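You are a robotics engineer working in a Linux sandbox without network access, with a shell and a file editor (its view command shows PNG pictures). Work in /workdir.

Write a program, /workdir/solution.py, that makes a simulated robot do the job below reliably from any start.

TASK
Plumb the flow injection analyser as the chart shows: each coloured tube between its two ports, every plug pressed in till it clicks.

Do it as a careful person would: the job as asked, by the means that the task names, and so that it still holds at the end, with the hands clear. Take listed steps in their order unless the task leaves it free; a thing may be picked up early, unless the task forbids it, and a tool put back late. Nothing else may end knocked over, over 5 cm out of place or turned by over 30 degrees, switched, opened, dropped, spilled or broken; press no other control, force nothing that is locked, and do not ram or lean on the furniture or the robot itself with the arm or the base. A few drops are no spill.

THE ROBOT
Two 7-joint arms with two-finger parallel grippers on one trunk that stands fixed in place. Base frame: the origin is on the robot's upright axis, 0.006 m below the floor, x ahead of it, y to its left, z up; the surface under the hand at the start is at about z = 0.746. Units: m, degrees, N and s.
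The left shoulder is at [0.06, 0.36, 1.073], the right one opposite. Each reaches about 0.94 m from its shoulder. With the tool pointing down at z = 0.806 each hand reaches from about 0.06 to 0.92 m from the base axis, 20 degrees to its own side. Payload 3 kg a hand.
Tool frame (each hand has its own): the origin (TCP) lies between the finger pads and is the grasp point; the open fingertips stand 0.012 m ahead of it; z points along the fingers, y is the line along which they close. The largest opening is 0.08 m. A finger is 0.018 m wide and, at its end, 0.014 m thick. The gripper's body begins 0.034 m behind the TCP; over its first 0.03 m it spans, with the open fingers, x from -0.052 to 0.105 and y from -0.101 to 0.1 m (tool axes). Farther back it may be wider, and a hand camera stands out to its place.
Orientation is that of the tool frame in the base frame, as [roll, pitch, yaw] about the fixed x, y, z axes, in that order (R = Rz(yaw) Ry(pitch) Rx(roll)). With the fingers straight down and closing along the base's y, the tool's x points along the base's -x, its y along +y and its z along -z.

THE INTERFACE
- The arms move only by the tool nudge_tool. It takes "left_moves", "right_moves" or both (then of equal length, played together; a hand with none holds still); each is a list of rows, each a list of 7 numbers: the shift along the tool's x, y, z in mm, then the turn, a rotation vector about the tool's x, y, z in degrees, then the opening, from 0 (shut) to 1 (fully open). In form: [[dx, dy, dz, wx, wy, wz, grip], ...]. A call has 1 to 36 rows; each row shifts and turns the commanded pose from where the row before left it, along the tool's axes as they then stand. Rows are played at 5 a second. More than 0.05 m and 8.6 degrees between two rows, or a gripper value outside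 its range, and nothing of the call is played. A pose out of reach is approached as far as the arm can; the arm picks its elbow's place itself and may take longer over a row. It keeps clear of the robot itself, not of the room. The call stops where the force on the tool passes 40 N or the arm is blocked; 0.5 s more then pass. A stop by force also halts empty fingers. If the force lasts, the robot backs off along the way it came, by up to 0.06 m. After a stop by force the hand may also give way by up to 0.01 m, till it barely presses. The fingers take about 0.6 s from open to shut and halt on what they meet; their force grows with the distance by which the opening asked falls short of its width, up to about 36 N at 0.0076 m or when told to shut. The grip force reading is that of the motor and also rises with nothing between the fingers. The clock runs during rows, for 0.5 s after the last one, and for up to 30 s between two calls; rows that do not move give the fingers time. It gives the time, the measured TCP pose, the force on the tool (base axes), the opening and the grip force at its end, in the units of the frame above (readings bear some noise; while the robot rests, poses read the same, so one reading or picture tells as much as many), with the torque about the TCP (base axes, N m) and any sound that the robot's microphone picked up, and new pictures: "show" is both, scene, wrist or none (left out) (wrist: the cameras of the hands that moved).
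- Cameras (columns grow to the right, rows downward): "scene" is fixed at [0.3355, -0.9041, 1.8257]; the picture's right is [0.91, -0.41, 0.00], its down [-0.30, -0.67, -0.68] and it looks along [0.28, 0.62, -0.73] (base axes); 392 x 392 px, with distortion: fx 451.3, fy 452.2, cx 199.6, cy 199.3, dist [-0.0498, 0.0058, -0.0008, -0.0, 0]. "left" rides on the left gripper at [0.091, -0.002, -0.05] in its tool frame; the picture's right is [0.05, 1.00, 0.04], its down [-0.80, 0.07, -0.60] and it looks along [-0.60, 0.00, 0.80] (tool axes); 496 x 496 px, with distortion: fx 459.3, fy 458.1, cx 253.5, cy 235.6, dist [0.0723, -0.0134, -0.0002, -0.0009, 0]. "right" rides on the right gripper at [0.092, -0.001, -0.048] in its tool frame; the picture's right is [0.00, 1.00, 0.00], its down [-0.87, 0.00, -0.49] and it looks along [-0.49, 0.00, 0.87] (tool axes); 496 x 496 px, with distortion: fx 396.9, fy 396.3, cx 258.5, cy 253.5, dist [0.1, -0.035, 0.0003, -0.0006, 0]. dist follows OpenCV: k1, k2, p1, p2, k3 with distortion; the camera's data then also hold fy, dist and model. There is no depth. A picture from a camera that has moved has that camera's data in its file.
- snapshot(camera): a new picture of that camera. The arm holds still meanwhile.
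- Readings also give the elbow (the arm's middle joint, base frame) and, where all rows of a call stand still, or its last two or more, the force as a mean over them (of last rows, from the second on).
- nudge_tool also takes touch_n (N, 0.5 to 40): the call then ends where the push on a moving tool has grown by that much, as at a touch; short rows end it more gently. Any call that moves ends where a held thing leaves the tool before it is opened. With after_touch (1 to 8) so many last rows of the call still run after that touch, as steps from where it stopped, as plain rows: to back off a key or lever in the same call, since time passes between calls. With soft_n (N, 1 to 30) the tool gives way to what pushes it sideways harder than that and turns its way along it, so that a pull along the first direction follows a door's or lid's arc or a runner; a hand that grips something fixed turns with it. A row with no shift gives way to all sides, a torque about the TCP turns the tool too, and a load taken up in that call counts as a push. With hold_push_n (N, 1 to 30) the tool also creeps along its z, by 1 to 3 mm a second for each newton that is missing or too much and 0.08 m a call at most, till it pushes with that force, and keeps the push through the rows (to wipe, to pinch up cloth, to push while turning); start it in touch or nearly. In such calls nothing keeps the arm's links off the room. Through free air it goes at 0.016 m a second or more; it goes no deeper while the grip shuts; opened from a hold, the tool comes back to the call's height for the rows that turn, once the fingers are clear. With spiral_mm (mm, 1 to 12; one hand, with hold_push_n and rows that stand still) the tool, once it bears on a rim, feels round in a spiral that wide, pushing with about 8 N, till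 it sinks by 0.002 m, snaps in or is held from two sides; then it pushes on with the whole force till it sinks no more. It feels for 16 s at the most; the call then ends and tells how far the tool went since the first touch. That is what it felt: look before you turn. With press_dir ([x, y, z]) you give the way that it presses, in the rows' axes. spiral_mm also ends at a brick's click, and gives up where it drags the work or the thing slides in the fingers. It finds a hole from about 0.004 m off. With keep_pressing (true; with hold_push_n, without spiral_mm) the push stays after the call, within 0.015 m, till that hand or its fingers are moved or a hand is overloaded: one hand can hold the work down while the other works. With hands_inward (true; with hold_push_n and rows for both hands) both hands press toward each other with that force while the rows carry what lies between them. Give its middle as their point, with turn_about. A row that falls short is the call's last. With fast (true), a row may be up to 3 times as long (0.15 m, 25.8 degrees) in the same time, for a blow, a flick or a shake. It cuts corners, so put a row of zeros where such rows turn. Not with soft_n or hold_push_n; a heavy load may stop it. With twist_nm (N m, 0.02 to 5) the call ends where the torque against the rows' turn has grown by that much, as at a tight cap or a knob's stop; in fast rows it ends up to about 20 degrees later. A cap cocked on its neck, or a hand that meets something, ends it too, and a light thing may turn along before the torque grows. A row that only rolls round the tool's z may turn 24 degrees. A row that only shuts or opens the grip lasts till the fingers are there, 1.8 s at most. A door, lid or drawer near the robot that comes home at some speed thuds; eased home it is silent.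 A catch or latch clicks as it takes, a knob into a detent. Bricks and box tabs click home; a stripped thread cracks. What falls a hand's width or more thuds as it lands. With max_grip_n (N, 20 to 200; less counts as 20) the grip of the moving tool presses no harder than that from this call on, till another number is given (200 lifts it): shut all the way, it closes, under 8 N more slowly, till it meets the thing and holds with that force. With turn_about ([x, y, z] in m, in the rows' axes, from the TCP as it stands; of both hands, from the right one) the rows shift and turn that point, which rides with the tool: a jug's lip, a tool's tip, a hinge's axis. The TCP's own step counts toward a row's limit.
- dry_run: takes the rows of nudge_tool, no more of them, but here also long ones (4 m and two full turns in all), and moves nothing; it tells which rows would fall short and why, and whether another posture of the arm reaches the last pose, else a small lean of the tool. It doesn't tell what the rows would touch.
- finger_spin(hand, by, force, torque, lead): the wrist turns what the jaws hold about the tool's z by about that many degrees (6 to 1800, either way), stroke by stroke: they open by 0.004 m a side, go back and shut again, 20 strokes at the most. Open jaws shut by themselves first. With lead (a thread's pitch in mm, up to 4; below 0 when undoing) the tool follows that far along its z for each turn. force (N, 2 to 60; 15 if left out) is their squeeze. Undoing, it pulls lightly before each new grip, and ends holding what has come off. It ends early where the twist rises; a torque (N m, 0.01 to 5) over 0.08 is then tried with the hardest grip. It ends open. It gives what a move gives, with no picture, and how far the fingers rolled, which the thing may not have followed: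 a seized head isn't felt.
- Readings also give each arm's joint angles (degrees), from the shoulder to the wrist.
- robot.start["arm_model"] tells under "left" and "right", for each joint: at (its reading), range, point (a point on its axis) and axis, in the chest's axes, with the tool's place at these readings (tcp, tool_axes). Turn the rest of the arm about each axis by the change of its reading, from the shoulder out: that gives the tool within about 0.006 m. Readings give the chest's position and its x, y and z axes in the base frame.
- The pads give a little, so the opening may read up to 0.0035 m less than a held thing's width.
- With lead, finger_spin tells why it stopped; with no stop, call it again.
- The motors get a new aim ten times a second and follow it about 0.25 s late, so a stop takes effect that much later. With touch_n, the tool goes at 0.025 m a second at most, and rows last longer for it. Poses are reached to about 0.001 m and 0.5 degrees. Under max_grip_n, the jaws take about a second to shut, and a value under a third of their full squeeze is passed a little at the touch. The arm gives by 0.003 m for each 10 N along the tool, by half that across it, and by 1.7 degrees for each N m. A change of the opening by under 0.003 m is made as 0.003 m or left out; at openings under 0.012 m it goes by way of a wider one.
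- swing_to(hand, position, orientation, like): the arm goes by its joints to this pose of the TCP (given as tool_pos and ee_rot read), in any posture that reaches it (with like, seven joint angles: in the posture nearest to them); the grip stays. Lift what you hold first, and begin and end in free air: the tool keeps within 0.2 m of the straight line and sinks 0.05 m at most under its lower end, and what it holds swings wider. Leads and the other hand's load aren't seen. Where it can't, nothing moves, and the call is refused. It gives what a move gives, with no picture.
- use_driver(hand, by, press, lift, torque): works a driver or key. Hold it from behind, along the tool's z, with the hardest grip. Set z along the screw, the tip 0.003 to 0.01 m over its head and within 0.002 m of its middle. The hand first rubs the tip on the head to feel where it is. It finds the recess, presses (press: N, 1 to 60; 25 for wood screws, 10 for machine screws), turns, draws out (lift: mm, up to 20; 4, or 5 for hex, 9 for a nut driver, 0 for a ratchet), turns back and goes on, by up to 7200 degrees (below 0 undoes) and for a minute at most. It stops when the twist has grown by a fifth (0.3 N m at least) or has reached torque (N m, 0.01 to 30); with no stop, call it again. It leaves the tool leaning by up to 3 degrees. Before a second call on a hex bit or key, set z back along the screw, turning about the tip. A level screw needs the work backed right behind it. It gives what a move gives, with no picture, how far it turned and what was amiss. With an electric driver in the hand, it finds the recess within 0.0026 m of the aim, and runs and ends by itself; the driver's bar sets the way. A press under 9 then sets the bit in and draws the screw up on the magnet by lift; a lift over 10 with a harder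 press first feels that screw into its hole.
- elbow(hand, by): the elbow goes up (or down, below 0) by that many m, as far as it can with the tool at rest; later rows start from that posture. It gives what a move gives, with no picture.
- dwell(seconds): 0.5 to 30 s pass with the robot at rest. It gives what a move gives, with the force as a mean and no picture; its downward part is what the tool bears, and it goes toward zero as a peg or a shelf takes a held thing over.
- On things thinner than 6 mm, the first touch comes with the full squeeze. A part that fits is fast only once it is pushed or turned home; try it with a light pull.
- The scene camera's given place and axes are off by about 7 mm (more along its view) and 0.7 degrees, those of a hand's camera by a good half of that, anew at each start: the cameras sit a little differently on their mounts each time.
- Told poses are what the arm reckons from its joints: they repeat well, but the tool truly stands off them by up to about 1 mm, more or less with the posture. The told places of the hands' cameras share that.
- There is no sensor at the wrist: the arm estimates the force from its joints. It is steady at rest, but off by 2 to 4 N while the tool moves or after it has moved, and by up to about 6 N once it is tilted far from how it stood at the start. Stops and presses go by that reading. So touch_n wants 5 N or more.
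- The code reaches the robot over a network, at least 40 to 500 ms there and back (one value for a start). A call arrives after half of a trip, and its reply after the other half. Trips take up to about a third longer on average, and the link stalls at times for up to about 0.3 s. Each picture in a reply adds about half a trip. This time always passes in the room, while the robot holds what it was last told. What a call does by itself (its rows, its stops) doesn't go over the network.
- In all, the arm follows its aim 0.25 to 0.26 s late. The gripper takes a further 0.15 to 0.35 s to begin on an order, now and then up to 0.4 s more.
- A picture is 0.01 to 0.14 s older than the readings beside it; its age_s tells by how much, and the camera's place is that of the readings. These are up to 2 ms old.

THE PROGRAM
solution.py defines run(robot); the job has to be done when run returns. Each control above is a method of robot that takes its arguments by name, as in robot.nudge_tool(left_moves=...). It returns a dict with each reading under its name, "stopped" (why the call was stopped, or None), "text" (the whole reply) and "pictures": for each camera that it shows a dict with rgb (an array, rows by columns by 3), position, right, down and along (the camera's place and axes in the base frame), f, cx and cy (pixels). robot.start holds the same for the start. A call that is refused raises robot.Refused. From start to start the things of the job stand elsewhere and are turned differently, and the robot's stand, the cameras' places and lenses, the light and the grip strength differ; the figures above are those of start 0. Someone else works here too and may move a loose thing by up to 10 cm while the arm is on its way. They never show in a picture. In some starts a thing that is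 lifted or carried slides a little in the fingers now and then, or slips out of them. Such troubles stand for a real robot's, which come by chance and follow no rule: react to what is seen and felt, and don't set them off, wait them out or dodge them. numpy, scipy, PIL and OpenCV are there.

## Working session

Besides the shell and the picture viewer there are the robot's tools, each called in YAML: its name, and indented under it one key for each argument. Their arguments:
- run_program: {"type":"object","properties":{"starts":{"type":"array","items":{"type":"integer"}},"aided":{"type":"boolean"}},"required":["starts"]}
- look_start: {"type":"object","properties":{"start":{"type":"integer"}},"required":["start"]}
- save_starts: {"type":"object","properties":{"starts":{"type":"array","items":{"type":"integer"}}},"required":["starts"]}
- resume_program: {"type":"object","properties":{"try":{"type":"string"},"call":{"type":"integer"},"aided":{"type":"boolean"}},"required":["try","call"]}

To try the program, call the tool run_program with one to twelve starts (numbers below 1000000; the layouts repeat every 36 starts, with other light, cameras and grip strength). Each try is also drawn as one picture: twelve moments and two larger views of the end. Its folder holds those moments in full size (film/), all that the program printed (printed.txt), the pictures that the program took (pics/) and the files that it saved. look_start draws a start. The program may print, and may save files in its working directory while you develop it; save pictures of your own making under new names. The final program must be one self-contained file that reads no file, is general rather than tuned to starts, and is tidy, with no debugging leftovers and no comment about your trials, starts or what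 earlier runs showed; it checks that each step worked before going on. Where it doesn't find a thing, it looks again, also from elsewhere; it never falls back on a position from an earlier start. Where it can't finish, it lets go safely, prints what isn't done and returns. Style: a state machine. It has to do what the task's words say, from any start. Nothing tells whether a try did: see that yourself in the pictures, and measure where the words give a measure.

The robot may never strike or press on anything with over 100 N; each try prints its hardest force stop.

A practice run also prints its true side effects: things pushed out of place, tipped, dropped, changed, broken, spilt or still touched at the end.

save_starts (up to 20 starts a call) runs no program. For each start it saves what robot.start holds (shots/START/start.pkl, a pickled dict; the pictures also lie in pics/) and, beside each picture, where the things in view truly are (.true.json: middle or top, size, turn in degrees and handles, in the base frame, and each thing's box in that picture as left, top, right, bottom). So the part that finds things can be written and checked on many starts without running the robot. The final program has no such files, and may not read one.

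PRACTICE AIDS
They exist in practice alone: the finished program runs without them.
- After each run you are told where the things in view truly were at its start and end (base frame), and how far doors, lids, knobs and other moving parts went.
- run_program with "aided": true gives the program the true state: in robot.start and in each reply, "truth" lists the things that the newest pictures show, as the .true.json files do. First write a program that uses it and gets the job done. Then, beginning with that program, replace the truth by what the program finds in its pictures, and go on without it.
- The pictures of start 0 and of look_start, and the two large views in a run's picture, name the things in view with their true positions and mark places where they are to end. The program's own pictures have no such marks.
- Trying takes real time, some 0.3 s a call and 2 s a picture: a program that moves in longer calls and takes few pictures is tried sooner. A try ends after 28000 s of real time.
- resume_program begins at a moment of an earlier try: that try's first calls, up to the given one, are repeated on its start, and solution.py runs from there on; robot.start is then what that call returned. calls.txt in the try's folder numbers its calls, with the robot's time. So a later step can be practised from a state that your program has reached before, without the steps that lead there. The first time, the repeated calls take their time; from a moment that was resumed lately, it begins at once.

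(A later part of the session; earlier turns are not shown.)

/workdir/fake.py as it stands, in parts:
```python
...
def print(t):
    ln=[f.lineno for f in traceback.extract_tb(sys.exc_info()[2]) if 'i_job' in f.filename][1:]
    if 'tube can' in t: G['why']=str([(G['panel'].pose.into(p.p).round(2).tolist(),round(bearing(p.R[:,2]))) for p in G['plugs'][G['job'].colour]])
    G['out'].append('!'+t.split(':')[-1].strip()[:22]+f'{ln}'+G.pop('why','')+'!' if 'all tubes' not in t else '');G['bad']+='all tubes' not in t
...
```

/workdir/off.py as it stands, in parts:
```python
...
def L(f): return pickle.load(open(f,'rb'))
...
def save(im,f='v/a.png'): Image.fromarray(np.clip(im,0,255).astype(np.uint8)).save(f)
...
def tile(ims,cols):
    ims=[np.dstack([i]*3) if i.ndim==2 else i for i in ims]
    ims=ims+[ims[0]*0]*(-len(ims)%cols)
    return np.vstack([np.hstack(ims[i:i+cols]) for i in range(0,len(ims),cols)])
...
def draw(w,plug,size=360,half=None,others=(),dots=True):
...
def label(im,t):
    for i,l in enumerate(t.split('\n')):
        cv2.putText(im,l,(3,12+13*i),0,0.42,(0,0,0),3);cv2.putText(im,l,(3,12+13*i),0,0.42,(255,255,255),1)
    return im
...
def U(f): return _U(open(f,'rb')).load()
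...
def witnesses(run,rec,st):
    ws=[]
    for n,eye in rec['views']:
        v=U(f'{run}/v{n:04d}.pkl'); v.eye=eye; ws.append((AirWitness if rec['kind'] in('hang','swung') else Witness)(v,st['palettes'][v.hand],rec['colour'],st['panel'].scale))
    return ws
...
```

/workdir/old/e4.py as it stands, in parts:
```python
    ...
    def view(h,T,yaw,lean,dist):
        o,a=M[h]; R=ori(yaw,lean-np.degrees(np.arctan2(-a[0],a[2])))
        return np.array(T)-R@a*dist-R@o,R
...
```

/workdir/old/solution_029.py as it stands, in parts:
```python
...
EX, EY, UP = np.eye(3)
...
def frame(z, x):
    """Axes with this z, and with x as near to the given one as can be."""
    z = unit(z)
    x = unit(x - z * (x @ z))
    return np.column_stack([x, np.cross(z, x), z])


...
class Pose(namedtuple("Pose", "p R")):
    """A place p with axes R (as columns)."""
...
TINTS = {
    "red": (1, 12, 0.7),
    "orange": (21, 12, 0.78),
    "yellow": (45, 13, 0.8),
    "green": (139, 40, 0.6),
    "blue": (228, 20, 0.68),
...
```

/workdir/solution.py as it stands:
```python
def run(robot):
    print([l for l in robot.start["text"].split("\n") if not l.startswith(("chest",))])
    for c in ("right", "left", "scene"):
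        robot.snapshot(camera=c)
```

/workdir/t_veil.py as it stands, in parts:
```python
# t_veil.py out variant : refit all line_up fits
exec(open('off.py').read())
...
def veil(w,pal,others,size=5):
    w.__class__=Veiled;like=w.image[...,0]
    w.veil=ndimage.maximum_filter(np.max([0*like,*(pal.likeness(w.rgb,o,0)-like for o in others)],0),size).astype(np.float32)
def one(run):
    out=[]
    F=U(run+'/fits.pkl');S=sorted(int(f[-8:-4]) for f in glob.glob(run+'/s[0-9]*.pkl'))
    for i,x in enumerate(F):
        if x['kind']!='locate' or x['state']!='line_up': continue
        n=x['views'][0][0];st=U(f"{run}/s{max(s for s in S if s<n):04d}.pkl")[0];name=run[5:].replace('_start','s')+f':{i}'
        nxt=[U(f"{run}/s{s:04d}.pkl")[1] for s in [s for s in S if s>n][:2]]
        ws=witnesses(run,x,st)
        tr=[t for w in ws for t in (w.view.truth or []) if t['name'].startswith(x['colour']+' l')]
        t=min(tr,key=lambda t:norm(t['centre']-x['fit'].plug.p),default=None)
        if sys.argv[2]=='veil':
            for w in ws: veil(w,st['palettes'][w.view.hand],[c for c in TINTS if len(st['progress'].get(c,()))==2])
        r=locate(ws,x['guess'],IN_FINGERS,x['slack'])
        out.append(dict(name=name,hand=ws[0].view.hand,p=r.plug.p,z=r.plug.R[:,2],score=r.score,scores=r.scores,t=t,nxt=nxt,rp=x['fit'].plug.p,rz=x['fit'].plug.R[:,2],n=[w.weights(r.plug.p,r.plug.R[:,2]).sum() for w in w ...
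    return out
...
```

resume_program:
  try: "029_start490"
  call: 512

```text
start 490: the program ran to its end; ended at 836 s after 3 calls; force stops 1, the hardest at 55 N; side effects: fi green b is still touched; fi green tube is still touched; picture: runs/033_start490/film.png
truly, at the start (base frame, m): blue tube middle [0.801, -0.319, 0.735]; blue luer plug middle [0.845, -0.261, 0.739], turned -56.0 degrees; blue luer plug middle [0.871, -0.301, 0.739], turned -56.0 degrees; yellow tube middle [0.682, -0.293, 0.735]; yellow luer plug middle [0.736, -0.244, 0.739], turned -68.0 degrees; yellow luer plug middle [0.754, -0.289, 0.739], turned -68.0 degrees; red tube middle [0.854, 0.296, 0.735]; red luer plug middle [0.926, 0.292, 0.739], turned -113.0 degrees; red luer plug middle [0.907, 0.248, 0.739], turned -113.0 degrees; green tube middle [0.571, 0.219, 0.735]; green luer plug middle [0.623, 0.269, 0.739], turned -66.0 degrees; green luer plug middle [0.643, 0.226, 0.739], turned -66.0 degrees; orange tube middle [0.751, -0.442, 0.735]; orange luer plug middle [0.805, -0.394, 0.739], turned -68.0 degrees; orange luer plug middle [0.823, -0.439, 0.739], turned -68.0 degrees; purple tube middle [0.856, 0.41, 0.735]
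truly, at the end (base frame, m): blue tube middle [0.822, 0.073, 0.822]; blue luer plug middle [0.794, 0.117, 0.786], turned 137.0 degrees; blue luer plug middle [0.798, 0.05, 0.786], turned 42.0 degrees; yellow tube middle [0.783, 0.079, 0.82]; yellow luer plug middle [0.75, 0.046, 0.786], turned 153.0 degrees; yellow luer plug middle [0.745, 0.114, 0.786], turned 38.0 degrees; red tube middle [0.738, 0.051, 0.822]; red luer plug middle [0.697, 0.111, 0.786], turned -53.0 degrees; red luer plug middle [0.754, -0.021, 0.787], turned 129.0 degrees; green tube middle [0.752, 0.04, 0.831]; green luer plug middle [0.701, 0.043, 0.787], turned 145.0 degrees; green luer plug middle [0.815, -0.001, 0.789], turned -146.0 degrees; orange tube middle [0.751, -0.442, 0.735]; orange luer plug middle [0.805, -0.394, 0.739], turned -68.0 degrees; orange luer plug middle [0.823, -0.439, 0.739], turned -68.0 degrees; purple tube middle [0.856, 0.41, 0.735]
['time: 835.1', 'left_tool_pos: [0.7163, 0.1859, 0.9283]', 'left_ee_rot: [-179.9, 37.6, 109.6]', 'left_ft_force: [0.1, -1.8, -1.0]', 'left_ft_torque: [0.04, 0.03, 0.13]', 'left_width: 0.0304', 'left_grasp_force: 0.1', 'left_joint angles: [5.3, 27.2, 5.8, 108.0, 53.7, 37.6, -102.1]', 'left_elbow: [0.2761, 0.332, 1.3172]', 'right_tool_pos: [0.8013, 0.0108, 0.8133]', 'right_ee_rot: [177.9, -16.4, -0.8]', 'right_ft_force: [-2.6, 2.7, 7.9]', 'right_ft_torque: [-0.11, -0.15, 0.23]', 'right_width: 0.0015', 'right_grasp_force: 31.3', 'right_joint angles: [22.2, 68.2, 11.0, 52.4, -26.0, 48.5, -138.3]', 'right_elbow: [0.354, -0.223, 1.1148]', "left joints allow a turn about the tool's z of: [170.0, -220.0]", "right joints allow a turn about the tool's z of: [280.0, -70.0]", 'stops so far: 1, the hardest at 55 N', 'stopped in row 6 (right hand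): the force on the tool passed its limit at 55 N (the readings are from after the stop); the commanded pose is now the measured one']
```

```bash
cd /workdir && cp old/solution_029.py solution.py; cat > t_veil3.py <<'E'
src=open('t_veil.py').read().split('def one')[0];exec(src)
B={r['name']:r for r in L(sys.argv[1])};ims=[]
for a in sys.argv[2:]:
    r,i=a.split(':');run='runs/'+r.replace('s','_start');x=U(run+'/fits.pkl')[int(i)]
    S=sorted(int(f[-8:-4]) for f in glob.glob(run+'/s[0-9]*.pkl'));n=x['views'][0][0];st=U(f"{run}/s{max(s for s in S if s<n):04d}.pkl")[0]
    p=Pose(B[a]['p'],frame(B[a]['z'],EX))
    for w in witnesses(run,x,st):
        veil(w,st['palettes'][w.view.hand],[c for c in TINTS if len(st['progress'].get(c,()))==2])
        ims.append(label(draw(w,p,260,None,[x['guess']]),a))
save(tile(ims,6))
E
python t_veil3.py v/lu1.pkl 023s47:45 023s45:54 030s490:64 023s43:62 023s52:11 028s67:97 027s65:38 023s47:46 023s43:77; python - <<'E'
import pickle,numpy as np
B=pickle.load(open('/workdir/v/lu1.pkl','rb'))
for s in (0,1):
  for blk in (0,1): print(s,blk,np.percentile([r['n'][1] for r in B if r['second']==s and (r['colour']=='black')==blk],[5,10,25,50,75,90]))
E
```

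```text
0 0 [19. 20. 29. 32. 33. 33.]
0 1 [ 7.95  8.9  18.75 23.   24.   25.  ]
1 0 [ 9.6 14.  22.  28.  30.  31. ]
1 1 [ 6.7  11.   17.75 19.5  21.   22.  ]
```

View /workdir/v/a.png

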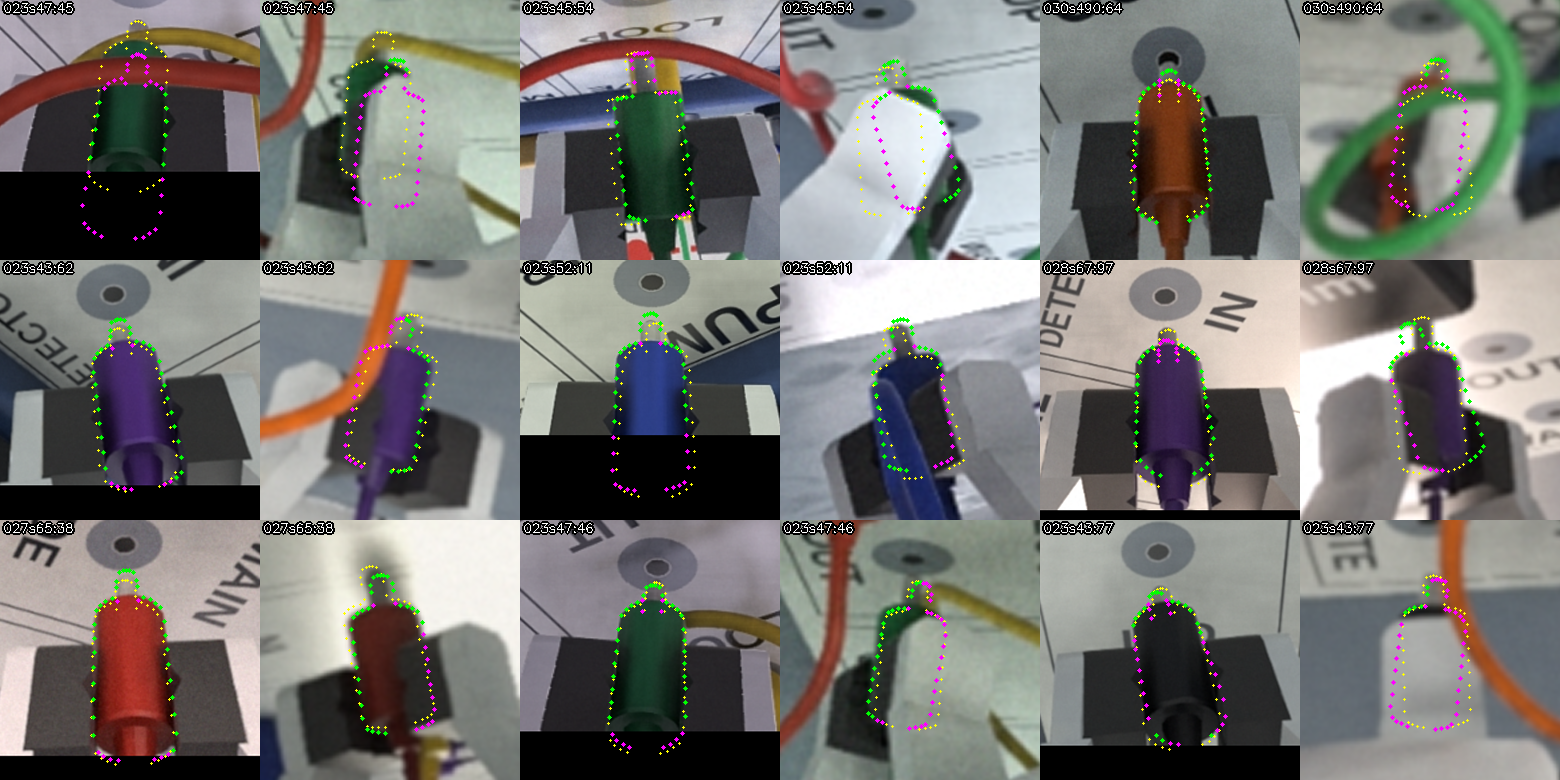

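```bash
cd /workdir && ls src && wc -l src/*.py && cat build.py && cat ed.py && diff -r src old/src_029 && cmp solution.py old/solution_029.py && echo same
```

```text
a_base.py
b_panel.py
c_colour.py
d_plug.py
e_kin.py
f_body.py
g_rig.py
h_plan.py
i_job.py
z_debug.py
   168 src/a_base.py
   156 src/b_panel.py
    88 src/c_colour.py
   345 src/d_plug.py
    78 src/e_kin.py
    93 src/f_body.py
   252 src/g_rig.py
   166 src/h_plan.py
   807 src/i_job.py
   108 src/z_debug.py
  2261 total
# usage: build.py [final] [resume RUN CALL] [extra.py ...]
import sys,glob,base64,zlib
a=sys.argv[1:]
s=''.join(open(f).read() for f in sorted(glob.glob('src/[a-y]_*.py')))
if 'final' not in a:
    s+=open('src/z_debug.py').read()
    if 'resume' in a:
        i=a.index('resume');n=int(a[i+2])
        s+=f"RESUME = ({n}, {base64.b64encode(zlib.compress(open(f'{a[i+1]}/s{n:04d}.pkl','rb').read()))!r})\n"
    for f in a:
        if f.endswith('.py'): s+=open(f).read()
        elif '=' in f: s+=f+'\n'
compile(s,'solution.py','exec'); open('solution.py','w').write(s); print(len(s.splitlines()),'lines')
class F:
    def __init__(s,n): s.n='/workdir/src/'+n+'.py'; s.s=open(s.n).read()
    def __enter__(s): return s
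    def __exit__(s,t,*a):
        if t is None: open(s.n,'w').write(s.s)
    def rep(s,a,b,all=False):
        assert s.s.count(a)>=1 and (all or s.s.count(a)==1),(s.s.count(a),a)
        s.s=s.s.replace(a,b)
    def between(s,a,b,new):
        assert s.s.count(a)==1,(s.s.count(a),a)
        i=s.s.index(a);j=s.s.index(b,i+1) if b else len(s.s);s.s=s.s[:i]+new+s.s[j:]
same
```

```bash
cd /workdir && cat src/i_job.py
```

```text
# ---------------------------------------------------------------- the job

IN_FINGERS = ((0.002, 0.0006, 0.002, 6, 1.5), (0.0035, 0.001, 0.0045, 20, 2.5))  # as gripped, and if it has slid
ON_TABLE = ((0.0015, 0.002, 0.002, 6, 6), (0.007, 0.004, 0.004, 25, 8))  # lying flat, and if it is propped up
HOVER = 0.012  # the tip's height over the port while it is looked at
SETBACKS_A_TUBE, ROUNDS, TRIES_A_STEP, TRIES_A_PORT, STROKES_A_PORT = 12, 4, 3, 4, 6
TIME_LIMIT = 6000.0  # seconds, after which no further tube is begun
LIGHT_PUSH, CATCH_PUSH, FULL_PUSH = 11.0, 17.0, 31.0  # newtons
DEEP = 0.005  # a tip this far in has passed its port's catch
PICK_OPENING = 0.025
SOLES = np.array([[(x, y * way, 7) for x in range(-9, 10, 3) for y in range(11, 29, 3)]
                  for way in (-1, 1)]) / 1000  # what the fingertips cover at that opening
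OUTWARD_GIVE = 0.29  # an arm that is pushed up also gives away from its shoulder, by this share

# Ways out of a tube's loop: the pull allowed, the fitter's step along its x and y, and the helper's swing.
SIDESTEPS = ((8, 0.035, 0, 12), (9, 0, 0, -25), (10, 0.01, 0.025, 30), (11, 0.01, -0.025, -35),
             (13, -0.03, 0, 30), (16, 0, 0, 0))


class Job:
    """The state machine. Each state is a method that gives the next one."""

    def __init__(self, robot):
        self.rig = Rig(robot)
        self.panel = None
        self.palettes, self.links, self.lying, self.decoys, self.fumbles = {}, {}, {}, [], []
        self.queue, self.progress = [], {}
        self.colour, self.plans, self.plan = None, {}, None
        self.holds, self.seated, self.seat = {}, [], None
        self.setbacks, self.streaks, self.misses, self.strokes = [], Counter(), 0, []

    def run(self):
        state = self.survey
        while state is not None:
            state = self.step(state)

    def step(self, state):
        name, pops = state.__name__, self.rig.pops
        self.rig.whim = 1.5 * self.setbacks.count(name)
        try:
            following = state()
            self.streaks[name] = 0
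        except (Setback, ValueError) as setback:  # the latter from a fit that has nothing to go by
            print(f"{self.colour or 'analyser'}, {name}: {setback}")
            self.setbacks.append(name)
            self.streaks[name] += 1
            following = self.take_stock
        if self.rig.pops > pops and len(self.seated) == 1 and state != self.draw_back:
            self.seated.clear()
            following = self.take_stock
        return following if following is None or len(self.setbacks) < 2 * SETBACKS_A_TUBE else self.finish

    # ------------------------------------------------------------ helpers

    def cruise(self):
        """A height at which a hanging tube passes over everything."""
        return self.rig.floor + 0.37

    def rest(self, hand):
        return Pose(np.array([0.5, 0.36 * SIDE[hand], self.cruise()]), fingers_down(-40 * SIDE[hand]))

    def witness(self, view, colour=None, kind=Witness):
        return kind(view, self.palettes[view.hand], colour or self.colour, self.panel.scale)

    def held_plug(self, hand):
        return self.rig.pose(hand).then(self.holds[hand].grip.inverse())

    def grips(self, hand, hold):
        """Whether the jaws stand as they should with this hold."""
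        if hold.kind == "tube":
            return 0.0003 < self.rig.width(hand) < 0.006
        return -0.0035 < self.rig.width(hand) - 2 * BODY_RADIUS * self.panel.scale < 0.002

    def check_grips(self):
        if not all(self.grips(hand, hold) for hand, hold in self.holds.items()):
            raise Setback("the tube has slipped")

    def measure_grip(self, hand, views, slack=0.0007, kinds=(Witness,)):
        """Finds the plug in this hand's fingers anew, with whichever kind of witness suits each view."""
        self.check_grips()
        guess = self.held_plug(hand)
        juries = itertools.product(*([self.witness(view, kind=kind) for kind in kinds] for view in views))
        fit = max((locate(witnesses, guess, IN_FINGERS, slack) for witnesses in juries),
                  key=lambda fit: fit.score - angle_between(fit.plug.R[:, 2], guess.R[:, 2]) / 200)
        if fit.score < 0.3:
            raise Setback("the plug doesn't show in the fingers")
        self.holds[hand] = self.holds[hand]._replace(grip=fit.plug.inverse().then(self.rig.pose(hand)))

    def close_on(self, hand, hold):
        self.rig.jaws(hand, SHUT)
        if not self.grips(hand, hold):
            raise Setback(f"the jaws closed to {1000 * self.rig.width(hand):.1f} mm")
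        self.holds[hand] = hold

    def let_go(self, hand, opening):
        self.holds.pop(hand, None)
        self.rig.jaws(hand, opening)

    def withdraw(self, hand):
        """Opens a hand and draws it back from whatever it is near, if there is room for that."""
        rig = self.rig
        self.let_go(hand, max(rig.asked[hand], WIDE))
        pose = rig.pose(hand)
        if pose.p[2] < rig.floor + 0.15 or norm(pose.p - rig.pose(OTHER[hand]).p) < 0.25:
            with contextlib.suppress(Setback):
                rig.go(*({hand: pose.backed(back).shifted([0, aside * SIDE[hand], up])} for back, aside, up in
                         ((0.08, 0, 0), (0.05, 0.03, 0), (0, 0, 0.08), (0.03, 0, 0), (0, 0.06, 0.03))))

    def carry(self, goals, vias=None):
        """Travels with a tube that is fast at both ends, neither pulling it taut nor winding it round the fingers."""
        rig, plan = self.rig, self.plan
        tether = min(TETHER, *(hold.hang - 0.03 for hold in self.holds.values()))

        def excess(poses):
            ends = [poses[hand].then(hold.grip.inverse()).p for hand, hold in self.holds.items()]
            ends += [self.planner.seated(port, 0).p for port in self.seated]
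            wound = 0.0
            if plan.fitter in self.holds and self.holds[plan.fitter].kind == "rear":
                x, y, _ = max(poses[plan.fitter].into(ends), key=norm)
                wound = x - 0.3 * abs(y) - 0.015
            return np.array([norm(ends[0] - ends[-1]) - tether, wound])

        now = rig.stance().poses
        most = np.max([(0.0, 0.0), excess(now), excess({**now, **goals})], axis=0) + 0.006
        rig.travel(goals, vias=vias, allowed=lambda poses: all(excess(poses) < most))
        self.check_grips()

    def view_of(self, hand, target, yaw, lean, distance):
        """Takes the camera to look at a target, as near to this way as is easy; the other hand rests."""
        rig, other = self.rig, OTHER[hand]
        options = [(abs(off) / 60 + abs(more) / 20, rig.aimed(hand, target, yaw + off, lean + more, distance))
                   for off in (0, -25, 25, -50, 50, -90, 90, -135, 135, 180) for more in (0, -15, 15)]
        pose = rig.cheapest(options, lambda pose: rig.strain({hand: pose, other: self.rest(other)}))[1]
        if pose is None:
            raise Setback("no place to look from")
        rig.asked[hand] = FULL_OPENING
        rig.travel({hand: pose, other: self.rest(other)}, rig.floor + 0.2)
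        return rig.look(hand)

    def overviews(self, x, y, lean, distance):
        """Both cameras look at their own side of the table."""
        rig = self.rig
        rig.asked = dict.fromkeys(HANDS, FULL_OPENING)
        rig.travel({hand: rig.aimed(hand, [x, y * SIDE[hand], rig.floor], 0, lean, distance) for hand in HANDS})
        return [rig.look(hand) for hand in HANDS]

    def lying_plugs(self, witness, decoys=()):
        screens = [thing for name, thing in self.rig.room.items() if name not in (*HANDS, "housing")]
        return find_lying(witness, self.panel, screens, decoys)

    def note_lying(self, views):
        """Notes where the tubes that are still to be fitted lie in these views."""
        for colour in self.unfinished():
            found = max((self.lying_plugs(self.witness(view, colour), self.decoys) for view in views),
                        key=lambda fits: sum(fit.score - SURE for fit in fits))
            if found:
                self.lying[colour] = np.mean([fit.plug.backed(0.02).p for fit in found], axis=0)

    def unfinished(self):
        return [colour for colour in COLOURS if len(self.progress.get(colour, ())) < 2]

    def free_ports(self):
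        return [port for port in PORTS if not any(port in seated for seated in self.progress.values())]

    def plugged_places(self):
        return np.reshape([self.panel.port(port) for port in PORTS if port not in self.free_ports()], (-1, 3))

    @property
    def planner(self):
        return Planner(self.rig, self.panel, self.plugged_places())

    def set_panel(self, panel):
        self.panel, self.rig.floor = panel, panel.table
        self.rig.room.update(analyser_parts(panel))

    def follow_panel(self, view):
        """The analyser is light and may slide, so its place is taken anew from this view."""
        self.set_panel(track(view, self.panel, self.free_ports()))

    # ------------------------------------------------------------ looking round

    def survey(self):
        """Finds the analyser and sets the cameras right on its ports."""
        rig = self.rig
        views = self.overviews(0.66, 0.27 - 0.03 * (len(self.setbacks) % 4), 20, 0.6)
        panel = find_panel(views, rig.floor + PANEL_HEIGHT)
        if panel is None:
            views.append(self.view_of(HANDS[len(self.setbacks) % 2], [0.66, 0.0, rig.floor], 0, 20, 0.55))
            panel = find_panel(views[-1:], rig.floor + PANEL_HEIGHT) or find_panel(views, rig.floor + PANEL_HEIGHT)
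        if panel is None:
            raise Setback("the analyser doesn't show")
        for hand in HANDS:
            for yaw, lean, distance in ((0, 15, 0.36), (-85, 40, 0.3), (-165, 15, 0.3)):
                views.append(self.view_of(hand, panel.pose.p, yaw * SIDE[hand], lean, distance))
        for _ in range(2):
            panel, fixes, miss = calibrate(views, panel)
        if miss > 0.5:
            raise Setback("the views of the ports disagree")
        for view in views:
            view.correct(fixes[view.hand])
        rig.fixes = fixes
        self.set_panel(panel)
        self.palettes = {hand: Palette([view for view in views if view.hand == hand], panel) for hand in HANDS}
        return self.study_chart

    def study_chart(self):
        """Reads which ports each tube joins, and sees what stands beside the chart."""
        for hand, aside in itertools.product(HANDS[::-1], (0.0, -0.13, 0.13)):
            target = [0.97, self.panel.pose.p[1] + aside, self.panel.table + 0.13]
            view = self.view_of(hand, target, -12 * SIDE[hand], 45, 0.62)
            chart = read_chart(view, self.palettes[hand], self.panel)
            if chart is not None:
                break
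        else:
            raise Setback("the chart can't be read")
        links, pose, half = chart
        room = self.rig.room
        room["chart"] = Body.block(pose, -half - 0.01, half + 0.01)
        known = [thing for name, thing in room.items() if name not in HANDS]
        room.update({view.hand: find_standing(view, self.panel.table, known)
                     for view in self.overviews(0.98, 0.43, 38, 0.7)})
        self.links = links
        self.queue = ROUNDS * sorted(links, key=lambda colour: np.dot(np.sum(links[colour], axis=0), [1, 0.1]))
        return self.next_tube

    def search(self):
        """Looks all over the table for the tube."""
        places = [(0.66, 0.27, 20, 0.6), (0.48, 0.2, 5, 0.5), (0.6, 0.48, 15, 0.55), (0.82, 0.22, 28, 0.55)]
        for place in np.roll(places, -len(self.setbacks), axis=0):
            self.note_lying(self.overviews(*place))
            if self.colour in self.lying:
                return self.pick
        raise Setback("the tube doesn't show anywhere")

    def inspect(self):
        """Looks whether a port that had its plug stands empty again."""
        self.colour, self.seated = None, []
        views = [self.view_of(hand, self.panel.pose.out([0, 0.05 * SIDE[hand], 0]), yaw * SIDE[hand], lean, 0.38)
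                 for hand in HANDS for yaw, lean in ((0, 35), (-80, 30))]
        for seated in self.progress.values():
            seated[:] = [port for port in seated
                         if sum(shows_empty(view, self.panel.port(port), self.panel.scale) for view in views) < 2]
        return self.next_tube if self.waiting() else self.finish

    # ------------------------------------------------------------ choosing the next step

    def waiting(self):
        return [colour for colour in self.queue if colour in self.unfinished() and self.rig.reply["time"] < TIME_LIMIT]

    def next_tube(self):
        self.setbacks, self.streaks, self.decoys, self.fumbles, self.plan = [], Counter(), [], [], None
        if not self.waiting():
            return self.inspect
        self.colour = self.waiting()[0]
        self.queue.remove(self.colour)
        self.seated = self.progress.setdefault(self.colour, [])
        self.plans = {hand: self.planner.link(hand, self.links[self.colour]) for hand in HANDS}
        if all(plan.seats is None for plan in self.plans.values()):
            print(f"{self.colour}: its ports are out of reach")
            return self.next_tube
        return self.choose

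    def rear_slant(self, hold, plan):
        """The slant, as near to the planned one as can be, at which the fitter gets at a plug held like this."""
        offered = slant_of(hold.grip)
        return float(np.clip(plan.seats[len(self.seated)].slant, offered - 42, offered - 5))

    def can_offer(self, hand, hold, plan):
        """Whether this hold lets the plan's fitter take the plug from behind."""
        off = abs(self.rear_slant(hold, plan) - plan.seats[len(self.seated)].slant)
        return hand == plan.helper and hold.kind == "front" and off < (20 if self.seated else 2.5)

    def best_plan(self, hand, hold):
        """The plan with the least cost, counting how often the tube would have to change hands."""
        def cost(plan):
            if plan.seats is None or self.can_offer(hand, hold, plan):
                return plan.cost
            return plan.cost + (1.5 if hand == plan.fitter else 3.0)

        plan = min(self.plans.values(), key=cost)
        return plan._replace(cost=cost(plan))

    def choose(self):
        """The next step, from what is seated and what the hands hold."""
        self.check_grips()
        if len(self.seated) == 2:
            return self.next_tube
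        if len(self.setbacks) >= SETBACKS_A_TUBE:
            return self.put_down if self.holds else self.next_tube
        if not self.holds:
            return self.unplug if self.seated else self.pick if self.colour in self.lying else self.search
        hand, hold = next(iter(self.holds.items()))
        if self.plan is None:
            self.plan = self.best_plan(hand, hold)
        ready = hand == self.plan.fitter and hold.kind == "rear"
        if len(self.holds) == 2:
            return self.bring_first if ready else self.change_hands
        if self.can_offer(hand, hold, self.plan):
< truncated lines 299-529 >
...ated)[1]
        if meeting is None:
            raise Setback("the hands can't meet")
        plug, offering = meeting
        grip = rear_grip(slant)
        rig.asked[fitter] = WIDE
        goals = {fitter: plug.then(grip).backed(RUN_UP), helper: offering}
        if self.seated:
            self.carry(goals)
        else:
            rig.travel(goals, self.cruise())
        far = rig.look(fitter)
        tool = self.sight_offered([far], plug).then(grip)
        # Coming in from above, the palm lays the tube down on the side away from the camera.
        rig.go(*({fitter: tool.backed(0.1).shifted(above * tool.R[:, 0])} for above in (0.08, 0.05, 0.025, 0.0)))
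        rig.go(*({fitter: tool.backed(back)} for back in (0.025, 0.04, 0.06)), pace=0.012)
        tool = self.sight_offered([rig.look(fitter), far], plug).then(grip)
        *aside, behind = tool.into(rig.pose(fitter).p)
        if norm(aside) > -0.15 * behind:
            rig.move(fitter, tool.backed(-0.8 * behind))
        rig.go(*({fitter: tool.backed(short)} for short in np.arange(0, 0.006, 0.0007)), pace=SLOW)
        self.close_on(fitter, Hold("rear", grip.backed(-tool.into(rig.pose(fitter).p)[2]), 0.18))
        self.let_go(helper, WIDE)
        rig.move(helper, rig.pose(helper).backed(0.03).shifted(0.03 * plug.R[:, 2]), STEADY)
        return self.choose

    def sight_offered(self, views, planned):
        """The offered plug's pose, if it is near enough to the planned one."""
        kinds = (Witness, GlossWitness) if self.colour == "black" else (Witness,)
        self.measure_grip(self.plan.helper, views, kinds=kinds)
        held = self.held_plug(self.plan.helper)
        if angle_between(held.R[:, 2], planned.R[:, 2]) > 12:
            raise Setback("the plug has turned in the fingers")
        if way_round([self.witness(view) for view in views], held) < BACK_TO_FRONT:
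            raise Setback("the plug is held back to front")
        return Pose(held.p, frame(held.R[:, 2], planned.R[:, 0]))

    # ------------------------------------------------------------ at the ports

    def pressing(self, seat):
        """The fitter's pose when the plug, as it lies in the fingers, is home."""
        return self.planner.seated(seat.port, seat.yaw).then(self.holds[self.plan.fitter].grip)

    def over_port(self, height):
        """The fitter's pose that holds its plug upright with the tip this high over its port."""
        return self.pressing(self.seat).shifted((height + TIP_LENGTH * self.panel.scale) * UP)

    def tip_to_port(self):
        tip = self.held_plug(self.plan.fitter).backed(-(BODY_HALF + TIP_LENGTH) * self.panel.scale)
        return self.panel.port(self.seat.port) - tip.p

    def take_seat(self, helping):
        """Fixes how the fitter stands over its next port; gives what `helping` finds for the helper then."""
        rig, fitter, planned = self.rig, self.plan.fitter, self.plan.seats[len(self.seated)]
        found = {}

        def strain(seat):
            cost = rig.strain({fitter: self.pressing(seat)})
            if cost < np.inf:
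                more, found[seat] = helping(self.pressing(seat))
                cost += max(more - 1.0, 0.0)
            return cost

        options = [(abs(off) / 40, planned._replace(yaw=planned.yaw + off)) for off in range(-60, 61, 15)]
        self.seat = rig.cheapest(options, strain)[1]
        if self.seat is None:
            raise Setback("the port can't be reached with this grip")
        return found[self.seat]

    def come_down(self, helper_pose):
        """From high over the port, both hands go down to where the port now is."""
        rig, plan = self.rig, self.plan
        was = self.panel.port(self.seat.port)
        self.follow_panel(rig.look(plan.fitter))
        moved = self.panel.port(self.seat.port) - was
        if norm(moved) > 0.015:
            return self.choose
        self.carry({plan.fitter: self.over_port(0.05), plan.helper: helper_pose.shifted(moved + 0.038 * UP)})
        rig.go({plan.fitter: self.over_port(HOVER), plan.helper: helper_pose.shifted(moved)}, pace=SLOW)
        return self.line_up

    def bring_first(self):
        """Both hands carry the tube to its first port."""
        plan = self.plan
        first, second = plan.seats
        _, waiting = self.take_seat(functools.partial(
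            self.planner.meeting, plan.fitter, self.holds[plan.helper].grip, second.slant, first.port))
        high = {plan.fitter: self.over_port(HOVER + 0.12), plan.helper: waiting.shifted(0.12 * UP)}
        self.carry(high, self.side_by_side(plan.fitter, high))
        return self.come_down(waiting)

    def bring_second(self):
        """The fitter carries the free plug round the seated one to its port, and the helper goes to watch."""
        rig, plan = self.rig, self.plan
        watching = self.take_seat(functools.partial(self.planner.lookout, plan.fitter))
        first, second = self.panel.port(self.seated[0]), self.panel.port(self.seat.port)
        rise = np.sqrt(max(TETHER ** 2 - norm(second - first) ** 2, 0))
        high = self.over_port(np.clip(rise, 0.05, 0.11))
        aside = watching.shifted([0, -0.08 * SIDE[plan.fitter], 0.06])
        chain, start = rig.chains[plan.fitter], rig.pose(plan.fitter)
        parts = np.linspace(0, 1, int(abs(chain.yaw(high) - chain.yaw(start)) / 80) + 3)[1:-1]
        orbit = [Pose(first - 0.04 * heading(chain.yaw(pose)) + 0.14 * UP, pose.R)
                 for pose in chain.way(start, high, parts)]
        self.carry({plan.fitter: high, plan.helper: aside}, [{plan.fitter: pose, plan.helper: aside} for pose in orbit])
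        return self.come_down(watching)

    def line_up(self):
        """Both cameras see the plug and the ports together; the plug is set upright at its port's mouth."""
        rig, plan = self.rig, self.plan
        views = [rig.look(plan.fitter), rig.look(plan.helper)]
        for view in views[::-1]:
            self.follow_panel(view)
        place = self.panel.port(self.seat.port)
        ports = sorted(self.free_ports(), key=lambda port: norm(self.panel.port(port) - place))
        anchored = [anchor(view, self.panel, ports) for view in views]
        self.measure_grip(plan.fitter, views, 0.0003 if all(anchored) else 0.0007)
        for colour in set(TINTS) - set(self.unfinished()):
            away = find_crossing([self.witness(view, colour) for view in views], place, self.held_plug(plan.fitter))
            if away is not None and len(self.strokes) < STROKES_A_PORT:
                self.strokes.append(away)
                return self.brush
        rig.move(plan.fitter, self.over_port(0.006), 0.003)
        for gain in (0.7, 0.5, 0.4, 0.4, 0.3):
            rig.shift(plan.fitter, self.tip_to_port() * [gain, gain, 0] - CREEP * UP, SLOW)
        return self.press

    def brush(self):
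        """Another tube lies over the port: the plug comes down beside it and pushes it away."""
        rig, plan = self.rig, self.plan
        place, waiting = self.panel.port(self.seat.port), rig.pose(plan.helper)
        plugs = self.plugged_places()
        away = heading(self.strokes[-1] + (0, 180, 45, -45)[(len(self.strokes) - 1) % 4])
        for reach, height in ((0.0, 0.05), (-0.016, 0.05), (-0.016, 0.001), (0.03, 0.001), (0.0, 0.005)):
            shifts = [shift for shift in np.linspace(reach * away, 0, 9) if all(norm(plugs - place - shift) > 0.03)]
            poses = {plan.fitter: self.over_port(height), plan.helper: waiting.shifted(max(height - HOVER, 0) * UP)}
            rig.go(*({hand: pose.shifted(shift) for hand, pose in poses.items()} for shift in shifts), pace=SLOW)
        return self.line_up

    def press(self):
        """Presses straight down till the plug clicks, or gives up if it stands on the rim or on a tube."""
        rig, hand = self.rig, self.plan.fitter
        clicks, past_catch = rig.clicks, False
        if self.misses >= 2:
            rig.shift(hand, -0.005 * UP, CREEP, touch_n=6)
            down = -UP @ rig.pose(hand).R
            rig.play({hand: [np.zeros(6)] * 3}, hold_push_n=9, spiral_mm=self.misses, press_dir=down.tolist())
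        start = aim = last = rig.pose(hand).p
        inward = unit((rig.chains[hand].points[0] - start) * [1, 1, 0])
        for _ in range(20):
            depth, push, gain = self.tip_to_port()[2], rig.force(hand)[2], last[2] - rig.pose(hand).p[2]
            most = FULL_PUSH if depth > 0.0012 else LIGHT_PUSH + 3 * self.misses
            if rig.clicks > clicks or push > most or past_catch and gain < 0.0009:
                break
            past_catch, last = push > CATCH_PUSH and depth > DEEP and gain > 0.0014, rig.pose(hand).p
            give = last[2] - aim[2]
            step = 0.001 if give < 0.001 else 0.0025
            ahead = start + inward * OUTWARD_GIVE * (give + 0.5 * step) * (give >= 0.001)
            ahead[2] = aim[2] - step
            aim = rig.pose(hand).p if rig.shift(hand, ahead - aim, 0.0013) else ahead
        rig.shift(hand, np.append(start[:2], rig.pose(hand).p[2]) - aim, 0.003)
        return self.release if rig.clicks > clicks else self.draw_back

    def draw_back(self):
        """No click came: the plug is lifted off for another try. If it was well in, a tube lies under it."""
        rig, hand = self.rig, self.plan.fitter
        blocked = self.tip_to_port()[2] > DEEP
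        rig.shift(hand, 0.025 * UP, 0.003)
        self.misses = (self.misses + 1) % TRIES_A_PORT
        if not self.misses:
            raise Setback("the plug doesn't go in")
        rig.move(hand, self.over_port(HOVER))
        if blocked and len(self.strokes) < STROKES_A_PORT:
            self.strokes.append(90.0 * self.misses)
            return self.brush
        return self.line_up

    def release(self):
        rig, hand = self.rig, self.plan.fitter
        self.seated.append(self.seat.port)
        self.misses, self.strokes = 0, []
        self.let_go(hand, AJAR)
        rig.shift(hand, 0.024 * UP, SLOW)
        rig.jaws(hand, 0.04)
        return self.rise

    def rise(self):
        """The fitter goes up gently. If a tube holds it, it sinks, narrows its jaws and steps aside.

        The tube in hand may hang over the fitter's cable box, so the helper then swings its end past that box.
        """
        rig, hand = self.rig, self.plan.fitter
        start, waiting = rig.pose(hand), rig.pose(self.plan.helper)
        behind = wrap(bearing(-start.R[:, 0]) - bearing(waiting.p - start.p))
        for pull, x, y, past in SIDESTEPS:
            with contextlib.suppress(Setback):
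                rig.go(*({hand: rig.pose(hand).at_height(start.p[2] + lift)} for lift in (0.11, 0.07, 0.03, 0.0)),
                       touch_n=pull)
                return self.choose
            low = start.at_height(max(start.p[2], rig.pose(hand).p[2] - 0.025))
            rig.shift(hand, (low.p[2] - rig.pose(hand).p[2]) * UP, 0.003)
            rig.jaws(hand, 0.014)
            swing, parts = behind + past * np.copysign(1, behind), (1, 0.75, 0.5)
            orbit = [Pose(start.p + turn(UP, part * swing) @ (waiting.p - start.p), waiting.R) for part in parts]
            for choices in ([{helper: pose} for helper in self.holds for pose in orbit],
                            [{hand: low.shifted(part * start.R @ [x, y, 0])} for part in parts]):
                with contextlib.suppress(Setback):
                    rig.go(*choices, touch_n=6)
        raise Setback("the hand is caught")

    # ------------------------------------------------------------ going back a step, and the end

    def unplug(self):
        """The tube's other end is loose, so the seated plug is drawn out to begin anew with it in hand."""
        self.plan = self.plan or min(self.plans.values(), key=lambda plan: plan.cost)
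        rig, hand, port = self.rig, self.plan.fitter, self.seated[0]
        witness = self.witness(self.view_of(hand, self.panel.port(port), 0, 5, 0.3))
        self.follow_panel(witness.view)
        yaws = range(0, 360, 15)
        rays = np.array([[radius * heading(yaw) + (0.03 + radius) * UP for radius in (0.012, 0.016, 0.02)]
                         for yaw in yaws])
        tube = witness.view.sample(self.panel.port(port) + rays, witness.image)[..., 0].mean(1)
        facing = yaws[tube.argmax()]
        seat = min((self.planner.seat(hand, port, facing + way) for way in (0, 180)), key=lambda pair: pair[0])[1]
        if seat is None:
            raise Setback("the seated plug can't be reached")
        grip = rear_grip(seat.slant)
        tool = self.planner.seated(port, seat.yaw).then(grip)
        rig.asked[hand] = 0.026
        rig.travel({hand: tool.shifted(0.1 * UP)}, rig.floor + 0.2)
        rig.move(hand, tool.shifted(0.02 * UP))
        rig.shift(hand, tool.p - rig.pose(hand).p, 0.002, touch_n=12)
        if self.setbacks.count("unplug") > 1:
            self.seated.clear()
        self.close_on(hand, Hold("rear" if abs(wrap(seat.yaw - facing)) < 50 else "body", grip, 0.18))
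        self.seated.clear()
        rig.shift(hand, 0.03 * UP, 0.003)
        rig.move(hand, tool.shifted(0.12 * UP), STEADY)
        return self.choose

    def put_down(self):
        """Lays the held end down: on a free part of the table, or close by if the other end is seated."""
        rig = self.rig
        if len(self.holds) == 2:
            return self.change_hands
        hand, = self.holds
        if self.seated:
            with contextlib.suppress(Setback):
                rig.go(*({hand: rig.pose(hand).at_height(self.panel.z + height)} for height in (0.05, 0.07, 0.1)),
                       pace=SLOW)
        else:
            taken = np.array([*self.lying.values(), *map(self.panel.port, PORTS)])
            spots = level_grid((0.54, 0.72), (0.2, 0.45), rig.floor + 0.04, 0.04).reshape(-1, 3) * [1, SIDE[hand], 1]
            spot = Pose(spots[cdist(spots, taken).min(1).argmax()], fingers_down(-90 * SIDE[hand]))
            along = 0.08 * SIDE[hand] * EY
            rig.travel({hand: spot.shifted(0.23 * UP - along), OTHER[hand]: self.rest(OTHER[hand])}, self.cruise())
            rig.move(hand, spot.shifted(along), STEADY)
            self.lying[self.colour] = spot.p - 0.035 * UP
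        self.withdraw(hand)
        return self.choose

    def finish(self):
        """Lets go, takes the hands clear and tells what is left undone."""
        rig = self.rig
        with contextlib.suppress(Setback):
            if len(self.holds) == 2:
                self.withdraw(self.plan.helper)
            if self.holds:
                self.put_down()
        for hand in HANDS:
            with contextlib.suppress(Setback):
                self.withdraw(hand)
        with contextlib.suppress(Setback):
            rig.travel({hand: self.rest(hand) for hand in HANDS}, rig.floor + 0.25)
        missing = self.unfinished()
        print("not plumbed: " + ", ".join(missing) if missing else "all tubes are plumbed")


def run(robot):
    Job(robot).run()
```

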